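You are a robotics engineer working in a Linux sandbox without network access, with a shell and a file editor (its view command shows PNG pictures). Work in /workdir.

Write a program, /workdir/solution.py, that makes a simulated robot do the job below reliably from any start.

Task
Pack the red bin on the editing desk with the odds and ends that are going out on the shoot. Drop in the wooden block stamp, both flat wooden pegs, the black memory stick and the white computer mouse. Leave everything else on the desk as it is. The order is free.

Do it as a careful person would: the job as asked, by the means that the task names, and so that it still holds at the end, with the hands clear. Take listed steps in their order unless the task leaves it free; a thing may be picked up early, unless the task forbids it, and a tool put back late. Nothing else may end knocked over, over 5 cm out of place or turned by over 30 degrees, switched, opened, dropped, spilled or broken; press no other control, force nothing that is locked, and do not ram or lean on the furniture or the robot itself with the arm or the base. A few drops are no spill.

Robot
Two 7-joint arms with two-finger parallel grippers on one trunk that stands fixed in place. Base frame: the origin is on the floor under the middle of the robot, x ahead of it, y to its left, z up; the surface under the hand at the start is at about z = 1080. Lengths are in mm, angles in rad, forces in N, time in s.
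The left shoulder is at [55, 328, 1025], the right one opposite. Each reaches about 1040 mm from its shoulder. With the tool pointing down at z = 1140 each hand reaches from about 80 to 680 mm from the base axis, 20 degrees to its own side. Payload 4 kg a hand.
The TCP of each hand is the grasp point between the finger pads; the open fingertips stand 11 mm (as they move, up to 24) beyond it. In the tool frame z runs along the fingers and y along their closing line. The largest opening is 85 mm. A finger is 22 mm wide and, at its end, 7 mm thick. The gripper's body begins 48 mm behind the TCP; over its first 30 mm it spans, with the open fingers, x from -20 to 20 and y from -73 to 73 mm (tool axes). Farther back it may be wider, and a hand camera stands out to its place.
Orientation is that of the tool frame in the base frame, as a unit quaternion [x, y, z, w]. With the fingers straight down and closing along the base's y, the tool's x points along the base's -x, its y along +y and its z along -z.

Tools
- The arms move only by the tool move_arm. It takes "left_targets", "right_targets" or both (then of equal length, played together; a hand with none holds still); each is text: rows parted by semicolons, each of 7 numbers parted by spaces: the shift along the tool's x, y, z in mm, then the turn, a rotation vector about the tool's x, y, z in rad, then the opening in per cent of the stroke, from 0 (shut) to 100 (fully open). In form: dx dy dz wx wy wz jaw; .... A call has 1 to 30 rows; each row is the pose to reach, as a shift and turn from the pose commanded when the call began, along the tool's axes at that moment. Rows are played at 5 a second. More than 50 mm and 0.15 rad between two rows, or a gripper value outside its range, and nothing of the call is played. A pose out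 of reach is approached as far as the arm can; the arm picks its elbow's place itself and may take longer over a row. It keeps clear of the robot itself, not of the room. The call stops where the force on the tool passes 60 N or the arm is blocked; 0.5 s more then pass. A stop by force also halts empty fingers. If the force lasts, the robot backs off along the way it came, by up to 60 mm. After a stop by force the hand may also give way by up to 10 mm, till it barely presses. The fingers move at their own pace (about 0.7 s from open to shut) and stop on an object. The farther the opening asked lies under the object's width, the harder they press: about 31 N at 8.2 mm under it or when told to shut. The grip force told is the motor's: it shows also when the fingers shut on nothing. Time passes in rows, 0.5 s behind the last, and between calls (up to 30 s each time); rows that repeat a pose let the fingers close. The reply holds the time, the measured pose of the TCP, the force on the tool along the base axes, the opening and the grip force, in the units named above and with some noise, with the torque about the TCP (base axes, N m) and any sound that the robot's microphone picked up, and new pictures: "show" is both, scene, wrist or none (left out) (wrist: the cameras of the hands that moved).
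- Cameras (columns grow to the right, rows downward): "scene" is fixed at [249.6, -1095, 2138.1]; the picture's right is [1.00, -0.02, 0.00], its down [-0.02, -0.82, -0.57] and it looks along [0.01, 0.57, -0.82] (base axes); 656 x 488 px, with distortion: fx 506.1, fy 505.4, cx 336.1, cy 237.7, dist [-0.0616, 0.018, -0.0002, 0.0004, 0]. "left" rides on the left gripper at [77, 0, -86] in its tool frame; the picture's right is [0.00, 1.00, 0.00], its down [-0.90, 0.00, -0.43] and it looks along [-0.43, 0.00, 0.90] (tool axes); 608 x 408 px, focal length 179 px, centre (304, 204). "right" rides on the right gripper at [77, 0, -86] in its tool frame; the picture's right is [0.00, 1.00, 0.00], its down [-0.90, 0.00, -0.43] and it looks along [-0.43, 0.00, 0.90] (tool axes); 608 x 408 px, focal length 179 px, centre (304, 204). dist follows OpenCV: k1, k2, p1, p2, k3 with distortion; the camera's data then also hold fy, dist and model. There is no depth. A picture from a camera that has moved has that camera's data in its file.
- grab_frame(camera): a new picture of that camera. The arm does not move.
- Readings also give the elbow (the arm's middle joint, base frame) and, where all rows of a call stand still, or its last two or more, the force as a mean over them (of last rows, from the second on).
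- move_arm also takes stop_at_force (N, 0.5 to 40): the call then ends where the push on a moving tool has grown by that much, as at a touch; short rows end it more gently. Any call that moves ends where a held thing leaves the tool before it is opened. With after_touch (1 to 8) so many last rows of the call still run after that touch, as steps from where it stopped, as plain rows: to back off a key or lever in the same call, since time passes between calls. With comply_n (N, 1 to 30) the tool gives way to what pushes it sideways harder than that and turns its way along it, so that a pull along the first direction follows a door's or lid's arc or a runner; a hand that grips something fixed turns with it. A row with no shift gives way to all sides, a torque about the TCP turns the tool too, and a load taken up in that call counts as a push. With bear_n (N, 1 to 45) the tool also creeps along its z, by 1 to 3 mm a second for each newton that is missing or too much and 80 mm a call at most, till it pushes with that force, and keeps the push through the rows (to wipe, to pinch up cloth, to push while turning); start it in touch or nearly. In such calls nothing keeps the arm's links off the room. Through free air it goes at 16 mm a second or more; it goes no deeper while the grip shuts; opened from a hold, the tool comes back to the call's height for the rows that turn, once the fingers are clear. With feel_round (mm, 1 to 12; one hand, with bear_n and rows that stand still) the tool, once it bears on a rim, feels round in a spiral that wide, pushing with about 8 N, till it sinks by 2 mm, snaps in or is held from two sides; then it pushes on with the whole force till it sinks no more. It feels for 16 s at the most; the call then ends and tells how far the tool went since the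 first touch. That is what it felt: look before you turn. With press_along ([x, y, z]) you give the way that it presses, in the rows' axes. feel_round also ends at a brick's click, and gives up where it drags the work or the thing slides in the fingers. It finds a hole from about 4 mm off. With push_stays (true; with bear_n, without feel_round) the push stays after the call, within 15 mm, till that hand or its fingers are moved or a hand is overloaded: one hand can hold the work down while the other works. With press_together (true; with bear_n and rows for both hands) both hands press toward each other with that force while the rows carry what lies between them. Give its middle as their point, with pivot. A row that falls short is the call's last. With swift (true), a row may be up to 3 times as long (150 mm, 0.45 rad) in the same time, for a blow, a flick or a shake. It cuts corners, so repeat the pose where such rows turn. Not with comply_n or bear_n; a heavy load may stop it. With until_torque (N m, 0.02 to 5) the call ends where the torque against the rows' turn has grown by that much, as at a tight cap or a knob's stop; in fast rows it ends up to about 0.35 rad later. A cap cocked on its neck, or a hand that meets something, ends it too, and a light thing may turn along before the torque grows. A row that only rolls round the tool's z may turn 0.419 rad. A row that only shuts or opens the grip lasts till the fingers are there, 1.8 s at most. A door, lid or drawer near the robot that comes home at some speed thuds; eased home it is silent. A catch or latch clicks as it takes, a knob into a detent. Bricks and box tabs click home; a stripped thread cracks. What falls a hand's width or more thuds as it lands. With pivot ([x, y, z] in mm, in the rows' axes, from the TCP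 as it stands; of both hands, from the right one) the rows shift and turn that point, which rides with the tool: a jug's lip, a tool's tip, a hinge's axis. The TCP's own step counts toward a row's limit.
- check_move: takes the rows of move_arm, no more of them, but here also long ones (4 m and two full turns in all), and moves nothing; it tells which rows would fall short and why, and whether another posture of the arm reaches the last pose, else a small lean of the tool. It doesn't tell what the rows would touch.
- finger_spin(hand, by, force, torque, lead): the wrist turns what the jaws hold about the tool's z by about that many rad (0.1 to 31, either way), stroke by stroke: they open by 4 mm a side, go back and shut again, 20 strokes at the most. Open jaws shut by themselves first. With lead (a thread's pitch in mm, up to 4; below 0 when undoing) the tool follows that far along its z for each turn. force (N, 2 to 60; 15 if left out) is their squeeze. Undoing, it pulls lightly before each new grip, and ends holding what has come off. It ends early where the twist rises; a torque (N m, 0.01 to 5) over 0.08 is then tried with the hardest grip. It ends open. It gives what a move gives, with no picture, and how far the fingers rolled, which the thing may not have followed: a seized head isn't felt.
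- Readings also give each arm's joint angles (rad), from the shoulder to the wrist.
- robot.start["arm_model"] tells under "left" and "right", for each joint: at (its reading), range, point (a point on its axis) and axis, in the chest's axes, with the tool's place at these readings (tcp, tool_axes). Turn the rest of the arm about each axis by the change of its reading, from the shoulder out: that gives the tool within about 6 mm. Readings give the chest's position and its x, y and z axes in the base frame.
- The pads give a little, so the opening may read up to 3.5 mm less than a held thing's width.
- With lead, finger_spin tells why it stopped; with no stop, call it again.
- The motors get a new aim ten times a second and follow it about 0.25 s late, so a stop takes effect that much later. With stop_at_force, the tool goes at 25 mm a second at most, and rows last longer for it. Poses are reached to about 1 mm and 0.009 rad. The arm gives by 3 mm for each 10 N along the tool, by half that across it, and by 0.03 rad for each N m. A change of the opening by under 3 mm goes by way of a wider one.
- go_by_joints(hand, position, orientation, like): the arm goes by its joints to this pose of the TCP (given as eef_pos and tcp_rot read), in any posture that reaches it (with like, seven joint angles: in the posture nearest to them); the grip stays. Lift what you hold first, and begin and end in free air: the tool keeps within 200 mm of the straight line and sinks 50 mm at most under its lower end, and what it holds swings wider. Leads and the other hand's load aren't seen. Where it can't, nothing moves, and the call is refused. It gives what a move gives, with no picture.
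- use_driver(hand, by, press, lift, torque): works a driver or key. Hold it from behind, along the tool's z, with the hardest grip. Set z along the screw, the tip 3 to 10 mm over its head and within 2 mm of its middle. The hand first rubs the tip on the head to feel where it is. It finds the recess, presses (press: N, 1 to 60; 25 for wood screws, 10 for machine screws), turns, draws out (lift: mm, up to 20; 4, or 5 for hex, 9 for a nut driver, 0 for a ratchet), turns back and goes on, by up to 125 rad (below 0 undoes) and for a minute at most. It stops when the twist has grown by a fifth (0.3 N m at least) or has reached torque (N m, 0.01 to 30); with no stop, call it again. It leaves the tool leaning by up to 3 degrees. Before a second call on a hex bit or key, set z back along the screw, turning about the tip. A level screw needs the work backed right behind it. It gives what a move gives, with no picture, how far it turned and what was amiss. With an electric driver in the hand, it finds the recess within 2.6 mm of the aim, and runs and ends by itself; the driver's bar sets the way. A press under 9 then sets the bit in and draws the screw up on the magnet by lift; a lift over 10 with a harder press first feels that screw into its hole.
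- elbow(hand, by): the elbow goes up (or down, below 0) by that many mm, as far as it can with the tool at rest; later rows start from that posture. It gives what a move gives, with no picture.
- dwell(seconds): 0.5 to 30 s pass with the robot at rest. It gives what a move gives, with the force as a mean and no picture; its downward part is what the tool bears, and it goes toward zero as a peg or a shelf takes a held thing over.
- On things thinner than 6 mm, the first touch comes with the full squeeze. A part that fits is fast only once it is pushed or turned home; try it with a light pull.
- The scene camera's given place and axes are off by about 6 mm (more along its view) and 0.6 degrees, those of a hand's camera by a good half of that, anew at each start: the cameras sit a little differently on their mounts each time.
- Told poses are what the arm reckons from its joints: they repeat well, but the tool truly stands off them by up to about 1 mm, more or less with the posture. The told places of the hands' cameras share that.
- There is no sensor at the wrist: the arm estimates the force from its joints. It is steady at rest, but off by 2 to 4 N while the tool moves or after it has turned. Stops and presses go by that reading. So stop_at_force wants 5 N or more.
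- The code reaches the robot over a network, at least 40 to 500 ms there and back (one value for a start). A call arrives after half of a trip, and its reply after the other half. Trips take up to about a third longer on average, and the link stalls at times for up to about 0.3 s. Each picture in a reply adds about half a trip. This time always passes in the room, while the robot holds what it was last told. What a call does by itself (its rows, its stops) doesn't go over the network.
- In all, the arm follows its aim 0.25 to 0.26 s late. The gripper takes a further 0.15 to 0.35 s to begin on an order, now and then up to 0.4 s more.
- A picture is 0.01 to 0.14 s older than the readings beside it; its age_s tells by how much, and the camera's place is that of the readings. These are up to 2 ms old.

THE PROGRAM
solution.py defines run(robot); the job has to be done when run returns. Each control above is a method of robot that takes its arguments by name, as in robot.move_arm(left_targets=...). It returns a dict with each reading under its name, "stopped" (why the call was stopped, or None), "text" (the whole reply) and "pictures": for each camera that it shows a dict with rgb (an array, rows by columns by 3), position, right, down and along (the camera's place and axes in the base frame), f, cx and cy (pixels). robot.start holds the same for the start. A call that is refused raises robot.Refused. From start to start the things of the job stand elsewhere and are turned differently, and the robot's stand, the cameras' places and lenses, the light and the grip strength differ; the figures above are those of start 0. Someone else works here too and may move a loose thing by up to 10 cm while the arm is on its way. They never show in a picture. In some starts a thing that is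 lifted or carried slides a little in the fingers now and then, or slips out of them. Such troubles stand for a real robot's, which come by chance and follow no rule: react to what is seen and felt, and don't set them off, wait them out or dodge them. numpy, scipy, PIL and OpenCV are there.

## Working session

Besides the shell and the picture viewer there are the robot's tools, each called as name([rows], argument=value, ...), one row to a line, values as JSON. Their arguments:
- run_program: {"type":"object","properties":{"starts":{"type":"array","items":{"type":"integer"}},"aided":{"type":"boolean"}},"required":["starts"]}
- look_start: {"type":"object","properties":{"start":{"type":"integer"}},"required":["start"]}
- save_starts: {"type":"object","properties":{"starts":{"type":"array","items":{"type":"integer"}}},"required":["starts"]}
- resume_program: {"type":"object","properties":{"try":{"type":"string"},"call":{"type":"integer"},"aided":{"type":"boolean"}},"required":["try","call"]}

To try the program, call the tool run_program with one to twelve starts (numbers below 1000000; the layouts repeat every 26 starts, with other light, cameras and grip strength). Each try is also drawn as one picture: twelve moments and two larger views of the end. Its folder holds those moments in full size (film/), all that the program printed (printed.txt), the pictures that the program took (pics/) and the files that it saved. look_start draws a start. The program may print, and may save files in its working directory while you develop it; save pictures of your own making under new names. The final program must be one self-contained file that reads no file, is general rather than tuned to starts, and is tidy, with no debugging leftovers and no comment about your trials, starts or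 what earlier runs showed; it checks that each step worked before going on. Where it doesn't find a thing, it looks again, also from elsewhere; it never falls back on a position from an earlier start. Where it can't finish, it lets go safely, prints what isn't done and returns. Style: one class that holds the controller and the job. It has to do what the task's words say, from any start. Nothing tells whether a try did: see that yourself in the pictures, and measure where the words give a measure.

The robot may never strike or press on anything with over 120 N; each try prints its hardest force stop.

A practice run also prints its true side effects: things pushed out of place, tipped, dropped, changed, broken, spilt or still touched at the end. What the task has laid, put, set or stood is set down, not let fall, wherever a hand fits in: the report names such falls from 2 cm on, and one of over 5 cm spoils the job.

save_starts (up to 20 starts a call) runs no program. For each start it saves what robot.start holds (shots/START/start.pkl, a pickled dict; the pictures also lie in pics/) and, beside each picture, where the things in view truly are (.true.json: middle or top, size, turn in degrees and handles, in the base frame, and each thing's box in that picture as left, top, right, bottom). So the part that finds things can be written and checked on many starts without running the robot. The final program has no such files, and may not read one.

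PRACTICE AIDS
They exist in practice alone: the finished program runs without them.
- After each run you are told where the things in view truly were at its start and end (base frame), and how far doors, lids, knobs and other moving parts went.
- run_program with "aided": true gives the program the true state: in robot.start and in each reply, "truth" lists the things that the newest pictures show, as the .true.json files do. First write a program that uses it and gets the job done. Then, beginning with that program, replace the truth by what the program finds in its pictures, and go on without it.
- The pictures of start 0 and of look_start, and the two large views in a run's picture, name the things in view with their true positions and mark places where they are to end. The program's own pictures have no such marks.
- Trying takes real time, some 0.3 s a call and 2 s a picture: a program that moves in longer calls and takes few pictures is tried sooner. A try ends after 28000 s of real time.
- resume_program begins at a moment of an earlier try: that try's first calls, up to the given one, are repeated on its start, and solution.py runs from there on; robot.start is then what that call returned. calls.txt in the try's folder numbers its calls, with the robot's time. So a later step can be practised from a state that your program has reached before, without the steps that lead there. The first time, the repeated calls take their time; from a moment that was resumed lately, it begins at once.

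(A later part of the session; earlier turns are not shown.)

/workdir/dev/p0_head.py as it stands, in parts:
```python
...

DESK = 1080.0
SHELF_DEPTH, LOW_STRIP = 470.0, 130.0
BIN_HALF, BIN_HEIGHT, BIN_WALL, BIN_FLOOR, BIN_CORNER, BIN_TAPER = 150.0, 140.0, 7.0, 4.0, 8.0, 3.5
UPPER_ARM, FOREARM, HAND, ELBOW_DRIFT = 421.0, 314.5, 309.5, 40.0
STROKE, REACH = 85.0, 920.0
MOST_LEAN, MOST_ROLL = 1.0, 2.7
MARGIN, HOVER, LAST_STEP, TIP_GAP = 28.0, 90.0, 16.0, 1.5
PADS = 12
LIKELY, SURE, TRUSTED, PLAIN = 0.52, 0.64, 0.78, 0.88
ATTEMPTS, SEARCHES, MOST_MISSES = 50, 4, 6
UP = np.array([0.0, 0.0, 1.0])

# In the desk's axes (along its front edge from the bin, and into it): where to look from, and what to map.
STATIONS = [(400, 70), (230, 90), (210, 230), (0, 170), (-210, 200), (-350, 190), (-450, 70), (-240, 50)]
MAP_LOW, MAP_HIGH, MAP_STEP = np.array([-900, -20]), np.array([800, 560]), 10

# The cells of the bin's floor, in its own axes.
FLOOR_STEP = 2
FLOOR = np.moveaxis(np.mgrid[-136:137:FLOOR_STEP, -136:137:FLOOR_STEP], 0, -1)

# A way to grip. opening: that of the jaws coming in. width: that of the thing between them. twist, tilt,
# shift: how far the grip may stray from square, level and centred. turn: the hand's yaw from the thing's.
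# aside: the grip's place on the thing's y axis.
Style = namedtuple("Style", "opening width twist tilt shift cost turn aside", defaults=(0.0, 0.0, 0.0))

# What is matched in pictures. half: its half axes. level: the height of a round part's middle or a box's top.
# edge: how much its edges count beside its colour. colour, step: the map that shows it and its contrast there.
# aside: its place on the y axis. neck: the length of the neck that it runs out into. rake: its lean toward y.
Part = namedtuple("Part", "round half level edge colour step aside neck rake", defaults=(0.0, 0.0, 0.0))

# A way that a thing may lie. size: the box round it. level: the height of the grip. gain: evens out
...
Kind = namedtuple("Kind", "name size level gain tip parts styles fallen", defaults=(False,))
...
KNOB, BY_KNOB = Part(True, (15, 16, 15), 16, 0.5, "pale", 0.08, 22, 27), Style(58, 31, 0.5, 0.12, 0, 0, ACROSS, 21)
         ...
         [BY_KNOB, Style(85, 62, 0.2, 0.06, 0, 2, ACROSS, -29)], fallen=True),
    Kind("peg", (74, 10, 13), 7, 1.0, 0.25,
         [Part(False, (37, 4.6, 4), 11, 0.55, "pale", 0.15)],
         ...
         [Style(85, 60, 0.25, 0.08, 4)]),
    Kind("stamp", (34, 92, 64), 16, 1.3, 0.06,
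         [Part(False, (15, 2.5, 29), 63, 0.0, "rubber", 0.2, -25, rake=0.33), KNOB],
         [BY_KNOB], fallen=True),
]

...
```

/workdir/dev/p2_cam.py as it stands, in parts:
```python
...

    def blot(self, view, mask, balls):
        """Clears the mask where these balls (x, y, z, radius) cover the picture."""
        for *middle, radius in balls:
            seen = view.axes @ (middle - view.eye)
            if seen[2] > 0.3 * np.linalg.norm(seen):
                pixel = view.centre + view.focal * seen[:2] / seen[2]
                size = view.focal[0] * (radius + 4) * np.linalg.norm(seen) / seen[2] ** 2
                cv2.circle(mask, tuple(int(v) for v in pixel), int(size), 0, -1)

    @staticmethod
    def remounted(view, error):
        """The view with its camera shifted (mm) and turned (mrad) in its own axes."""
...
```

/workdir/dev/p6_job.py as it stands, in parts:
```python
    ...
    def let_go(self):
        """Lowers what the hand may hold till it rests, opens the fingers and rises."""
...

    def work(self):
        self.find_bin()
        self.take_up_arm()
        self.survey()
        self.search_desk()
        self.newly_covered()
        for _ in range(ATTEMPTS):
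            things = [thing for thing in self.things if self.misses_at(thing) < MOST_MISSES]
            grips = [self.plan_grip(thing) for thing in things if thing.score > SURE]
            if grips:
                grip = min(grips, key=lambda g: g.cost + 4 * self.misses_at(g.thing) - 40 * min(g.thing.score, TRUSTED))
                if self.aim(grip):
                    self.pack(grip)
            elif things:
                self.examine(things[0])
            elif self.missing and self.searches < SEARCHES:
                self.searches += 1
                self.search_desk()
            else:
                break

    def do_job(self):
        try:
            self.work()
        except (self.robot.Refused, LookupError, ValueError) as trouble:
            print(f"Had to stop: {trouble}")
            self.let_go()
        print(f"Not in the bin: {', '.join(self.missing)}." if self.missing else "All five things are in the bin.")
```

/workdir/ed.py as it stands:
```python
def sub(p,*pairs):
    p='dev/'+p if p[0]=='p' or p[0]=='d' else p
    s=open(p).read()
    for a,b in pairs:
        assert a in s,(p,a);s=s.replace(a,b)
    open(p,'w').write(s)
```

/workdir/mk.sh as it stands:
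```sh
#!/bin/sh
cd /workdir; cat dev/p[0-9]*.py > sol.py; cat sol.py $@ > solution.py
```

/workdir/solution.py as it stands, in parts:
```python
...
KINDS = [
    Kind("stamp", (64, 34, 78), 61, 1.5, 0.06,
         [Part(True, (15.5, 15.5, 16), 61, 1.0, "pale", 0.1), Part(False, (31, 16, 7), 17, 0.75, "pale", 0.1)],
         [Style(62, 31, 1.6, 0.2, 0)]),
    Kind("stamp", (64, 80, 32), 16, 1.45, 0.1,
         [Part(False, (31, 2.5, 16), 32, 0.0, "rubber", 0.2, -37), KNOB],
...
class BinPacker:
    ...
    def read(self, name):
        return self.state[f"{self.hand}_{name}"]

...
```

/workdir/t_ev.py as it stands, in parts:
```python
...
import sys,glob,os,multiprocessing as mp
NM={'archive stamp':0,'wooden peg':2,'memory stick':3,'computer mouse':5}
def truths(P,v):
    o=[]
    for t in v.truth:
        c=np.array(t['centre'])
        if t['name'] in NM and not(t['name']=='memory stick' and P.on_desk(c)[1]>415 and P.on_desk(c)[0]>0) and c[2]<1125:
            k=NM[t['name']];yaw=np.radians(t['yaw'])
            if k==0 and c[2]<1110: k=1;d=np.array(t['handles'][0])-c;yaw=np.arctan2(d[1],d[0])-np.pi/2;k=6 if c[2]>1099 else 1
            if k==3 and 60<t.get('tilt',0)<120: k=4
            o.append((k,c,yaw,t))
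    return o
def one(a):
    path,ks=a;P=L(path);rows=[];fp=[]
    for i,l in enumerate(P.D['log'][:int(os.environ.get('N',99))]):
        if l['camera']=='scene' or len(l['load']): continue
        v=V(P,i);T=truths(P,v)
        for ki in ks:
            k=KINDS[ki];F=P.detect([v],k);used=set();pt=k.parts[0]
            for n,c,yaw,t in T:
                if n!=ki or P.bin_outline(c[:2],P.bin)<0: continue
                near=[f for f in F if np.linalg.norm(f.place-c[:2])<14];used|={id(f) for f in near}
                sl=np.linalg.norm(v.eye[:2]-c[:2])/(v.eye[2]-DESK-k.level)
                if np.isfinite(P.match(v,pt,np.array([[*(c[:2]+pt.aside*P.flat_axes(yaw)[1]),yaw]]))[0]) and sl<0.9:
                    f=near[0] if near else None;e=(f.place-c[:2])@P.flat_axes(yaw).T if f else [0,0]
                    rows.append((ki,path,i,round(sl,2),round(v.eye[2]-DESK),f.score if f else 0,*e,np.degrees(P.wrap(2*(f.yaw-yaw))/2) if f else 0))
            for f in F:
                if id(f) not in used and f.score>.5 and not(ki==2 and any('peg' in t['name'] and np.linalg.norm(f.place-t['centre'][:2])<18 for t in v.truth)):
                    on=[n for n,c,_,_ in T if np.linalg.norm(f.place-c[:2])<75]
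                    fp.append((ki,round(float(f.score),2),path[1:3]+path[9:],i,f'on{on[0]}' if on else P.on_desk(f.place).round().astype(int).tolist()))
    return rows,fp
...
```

```bash
cd /workdir && cp -r dev dev_old5 && cat ed.py && python - <<'E'
from ed import sub
end='''    Kind("stamp", (34, 92, 64), 16, 1.3, 0.06,
         [Part(False, (15, 2.5, 29), 63, 0.0, "rubber", 0.2, -25, rake=0.33), KNOB],
         [BY_KNOB], fallen=True),
'''
sub('p0_head.py',
 (end,''),
 ('''    Kind("peg", (74''',end+'''    Kind("peg", (74'''),
 ('''DESK = 1080.0
SHELF_DEPTH, LOW_STRIP = 470.0, 130.0
BIN_HALF, BIN_HEIGHT, BIN_WALL, BIN_FLOOR, BIN_CORNER, BIN_TAPER = 150.0, 140.0, 7.0, 4.0, 8.0, 3.5
UPPER_ARM, FOREARM, HAND, ELBOW_DRIFT = 421.0, 314.5, 309.5, 40.0
STROKE, REACH = 85.0, 920.0
MOST_LEAN, MOST_ROLL = 1.0, 2.7
MARGIN, HOVER, LAST_STEP, TIP_GAP = 28.0, 90.0, 16.0, 1.5
PADS = 12
LIKELY, SURE, TRUSTED, PLAIN = 0.52, 0.64, 0.78, 0.88
ATTEMPTS, SEARCHES, MOST_MISSES = 50, 4, 6
UP = np.array([0.0, 0.0, 1.0])
''','''UP = np.array([0.0, 0.0, 1.0])

# The desk's height; from its front edge, where its shelf begins and how far only low things stand. The bin's sizes.
DESK, SHELF_DEPTH, LOW_STRIP = 1080.0, 470.0, 130.0
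BIN_HALF, BIN_HEIGHT, BIN_WALL, BIN_FLOOR, BIN_CORNER, BIN_TAPER = 150.0, 140.0, 7.0, 4.0, 8.0, 3.5

# The arm's sizes and easy range, and how many of the balls that cover the hand are its pads.
UPPER_ARM, FOREARM, HAND, ELBOW_DRIFT = 421.0, 314.5, 309.5, 40.0
STROKE, REACH, MOST_LEAN, MOST_ROLL = 85.0, 920.0, 1.0, 2.7
PADS = 12

# The gap kept on the way, the two heights of an approach, and the fingertips' gap to the desk in a grip.
MARGIN, HOVER, LAST_STEP, TIP_GAP = 28.0, 90.0, 16.0, 1.5

# Scores from which a sighting is kept, gone for, gripped without a fresh sight, and beyond doubt.
LIKELY, SURE, TRUSTED, PLAIN = 0.52, 0.64, 0.78, 0.88

# When to give up: attempts in all, further searches of the desk, and misses at one place.
ATTEMPTS, SEARCHES, MOST_MISSES = 50, 4, 6
'''))
sub('p6_job.py',
 ('''        except (self.robot.Refused, LookupError, ValueError) as trouble:
            print(f"Had to stop: {trouble}")
            self.let_go()
''','''        except (self.robot.Refused, LookupError, ValueError, cv2.error) as trouble:
            print(f"Had to stop: {trouble}")
            if self.hand:
                self.let_go()
'''),
 ('''    def work(self):
''','''    def work(self):
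        """Surveys the desk, then packs one thing after another, the easiest first."""
'''),
 ('''    def do_job(self):
''','''    def do_job(self):
        """Does the work, lets go safely if it has to stop, and tells what isn't done."""
'''))
E
sed -i "s/NM={'archive stamp':0,'wooden peg':2,'memory stick':3,'computer mouse':5}/NM={'archive stamp':0,'wooden peg':3,'memory stick':4,'computer mouse':6}/; s/k=6 if c\[2\]>1099/k=2 if c[2]>1099/; s/if k==3 and 60<t.get('tilt',0)<120: k=4/if k==4 and 60<t.get('tilt',0)<120: k=5/; s/not(ki==2 and/not(ki==3 and/" t_ev.py
./mk.sh dev/fin.py && python -c "import solution" && awk 'length>120' solution.py; grep -n "KINDS\[" solution.py; grep -n -i -E "truth|open\(|pickle|debug|trial" solution.py; sed -n 1,75p solution.py; tail -8 solution.py
python - <<'E'
import ast,re
src=open('/workdir/solution.py').read();t=ast.parse(src)
names=[n.name for n in ast.walk(t) if isinstance(n,ast.FunctionDef)]+[x.id for n in t.body if isinstance(n,ast.Assign) for x in ast.walk(n.targets[0]) if isinstance(x,ast.Name)]
print('unused:',[n for n in names if len(re.findall(r'\b'+n+r'\b',src))<2])
for f in ast.walk(t):
    if isinstance(f,ast.FunctionDef):
        st={x.id for x in ast.walk(f) if isinstance(x,ast.Name) and isinstance(x.ctx,ast.Store)}|{a.arg for a in f.args.args}
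        ld={x.id for x in ast.walk(f) if isinstance(x,ast.Name) and isinstance(x.ctx,ast.Load)}
        if st-ld-{'_'}: print(f.name,st-ld-{'_'})
E
```

```text
def sub(p,*pairs):
    p='dev/'+p if p[0]=='p' or p[0]=='d' else p
    s=open(p).read()
    for a,b in pairs:
        assert a in s,(p,a);s=s.replace(a,b)
    open(p,'w').write(s)
"""Packs the stamp, both pegs, the black memory stick and the mouse into the red bin.

Lengths are in mm and places in the base frame. A hand pose is six numbers: the TCP,
the lean of the tool from straight down (a level rotation vector) and its spin.
"""
import itertools
from collections import Counter, namedtuple
from types import SimpleNamespace as Record

import cv2
import numpy as np
from scipy import ndimage, optimize
from scipy.spatial.transform import Rotation

UP = np.array([0.0, 0.0, 1.0])

# The desk's height; from its front edge, where its shelf begins and how far only low things stand. The bin's sizes.
DESK, SHELF_DEPTH, LOW_STRIP = 1080.0, 470.0, 130.0
BIN_HALF, BIN_HEIGHT, BIN_WALL, BIN_FLOOR, BIN_CORNER, BIN_TAPER = 150.0, 140.0, 7.0, 4.0, 8.0, 3.5

# The arm's sizes and easy range, and how many of the balls that cover the hand are its pads.
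UPPER_ARM, FOREARM, HAND, ELBOW_DRIFT = 421.0, 314.5, 309.5, 40.0
STROKE, REACH, MOST_LEAN, MOST_ROLL = 85.0, 920.0, 1.0, 2.7
PADS = 12

# The gap kept on the way, the two heights of an approach, and the fingertips' gap to the desk in a grip.
MARGIN, HOVER, LAST_STEP, TIP_GAP = 28.0, 90.0, 16.0, 1.5

# Scores from which a sighting is kept, gone for, gripped without a fresh sight, and beyond doubt.
LIKELY, SURE, TRUSTED, PLAIN = 0.52, 0.64, 0.78, 0.88

# When to give up: attempts in all, further searches of the desk, and misses at one place.
ATTEMPTS, SEARCHES, MOST_MISSES = 50, 4, 6

# In the desk's axes (along its front edge from the bin, and into it): where to look from, and what to map.
STATIONS = [(400, 70), (230, 90), (210, 230), (0, 170), (-210, 200), (-350, 190), (-450, 70), (-240, 50)]
MAP_LOW, MAP_HIGH, MAP_STEP = np.array([-900, -20]), np.array([800, 560]), 10

# The cells of the bin's floor, in its own axes.
FLOOR_STEP = 2
FLOOR = np.moveaxis(np.mgrid[-136:137:FLOOR_STEP, -136:137:FLOOR_STEP], 0, -1)

# A way to grip. opening: that of the jaws coming in. width: that of the thing between them. twist, tilt,
# shift: how far the grip may stray from square, level and centred. turn: the hand's yaw from the thing's.
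# aside: the grip's place on the thing's y axis.
Style = namedtuple("Style", "opening width twist tilt shift cost turn aside", defaults=(0.0, 0.0, 0.0))

# What is matched in pictures. half: its half axes. level: the height of a round part's middle or a box's top.
# edge: how much its edges count beside its colour. colour, step: the map that shows it and its contrast there.
# aside: its place on the y axis. neck: the length of the neck that it runs out into. rake: its lean toward y.
Part = namedtuple("Part", "round half level edge colour step aside neck rake", defaults=(0.0, 0.0, 0.0))

# A way that a thing may lie. size: the box round it. level: the height of the grip. gain: evens out
# the kinds' scores. tip: how far from level it may be set down. fallen: it lies so only after a fall.
Kind = namedtuple("Kind", "name size level gain tip parts styles fallen", defaults=(False,))
ACROSS = np.pi / 2
KNOB, BY_KNOB = Part(True, (15, 16, 15), 16, 0.5, "pale", 0.08, 22, 27), Style(58, 31, 0.5, 0.12, 0, 0, ACROSS, 21)
KINDS = [
    Kind("stamp", (64, 34, 78), 61, 1.5, 0.06,
         [Part(True, (15.5, 15.5, 16), 61, 1.0, "pale", 0.1), Part(False, (31, 16, 7), 17, 0.75, "pale", 0.1)],
         [Style(62, 31, 1.6, 0.2, 0)]),
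    Kind("stamp", (64, 80, 32), 16, 1.45, 0.1,
         [Part(False, (31, 2.5, 16), 32, 0.0, "rubber", 0.2, -37), KNOB],
         [BY_KNOB, Style(85, 62, 0.2, 0.06, 0, 2, ACROSS, -29)], fallen=True),
    Kind("stamp", (34, 92, 64), 16, 1.3, 0.06,
         [Part(False, (15, 2.5, 29), 63, 0.0, "rubber", 0.2, -25, rake=0.33), KNOB],
         [BY_KNOB], fallen=True),
    Kind("peg", (74, 10, 13), 7, 1.0, 0.25,
         [Part(False, (37, 4.6, 4), 11, 0.55, "pale", 0.15)],
         [Style(40, 10, 0.4, 0.14, 18), Style(56, 10, 0.8, 0.1, 8, 0.5), Style(85, 74, 0.05, 0.04, 0, 8, ACROSS)]),
    Kind("stick", (68, 18, 9), 4, 1.05, 0.25,
         [Part(False, (19.5, 8.5, 4), 8, 0.55, "dark", 0.3)],
         [Style(46, 18, 0.4, 0.08, 6), Style(62, 18, 0.75, 0.06, 3, 0.5), Style(85, 55, 0.15, 0.03, 0, 5, ACROSS)]),
    Kind("stick", (68, 9, 18), 9, 0.9, 0.25,
         [Part(False, (19.5, 4.3, 8.5), 17.5, 0.55, "dark", 0.3)],
            print(f"Had to stop: {trouble}")
            if self.hand:
                self.let_go()
        print(f"Not in the bin: {', '.join(self.missing)}." if self.missing else "All five things are in the bin.")


def run(robot):
    BinPacker(robot).do_job()
unused: ['run', '__init__']
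blot {'self'}
```

```bash
cd /workdir && python - <<'E'
from ed import sub
sub('p2_cam.py',('''    def blot(self, view, mask, balls):''','''    @staticmethod
    def blot(view, mask, balls):'''))
E
./mk.sh dev/fin.py && python -c "import solution" && md5sum solution.py && cp solution.py final_v1.py
```

```text
3167a3077c8adce8ba9800ac3764d54a  solution.py
```

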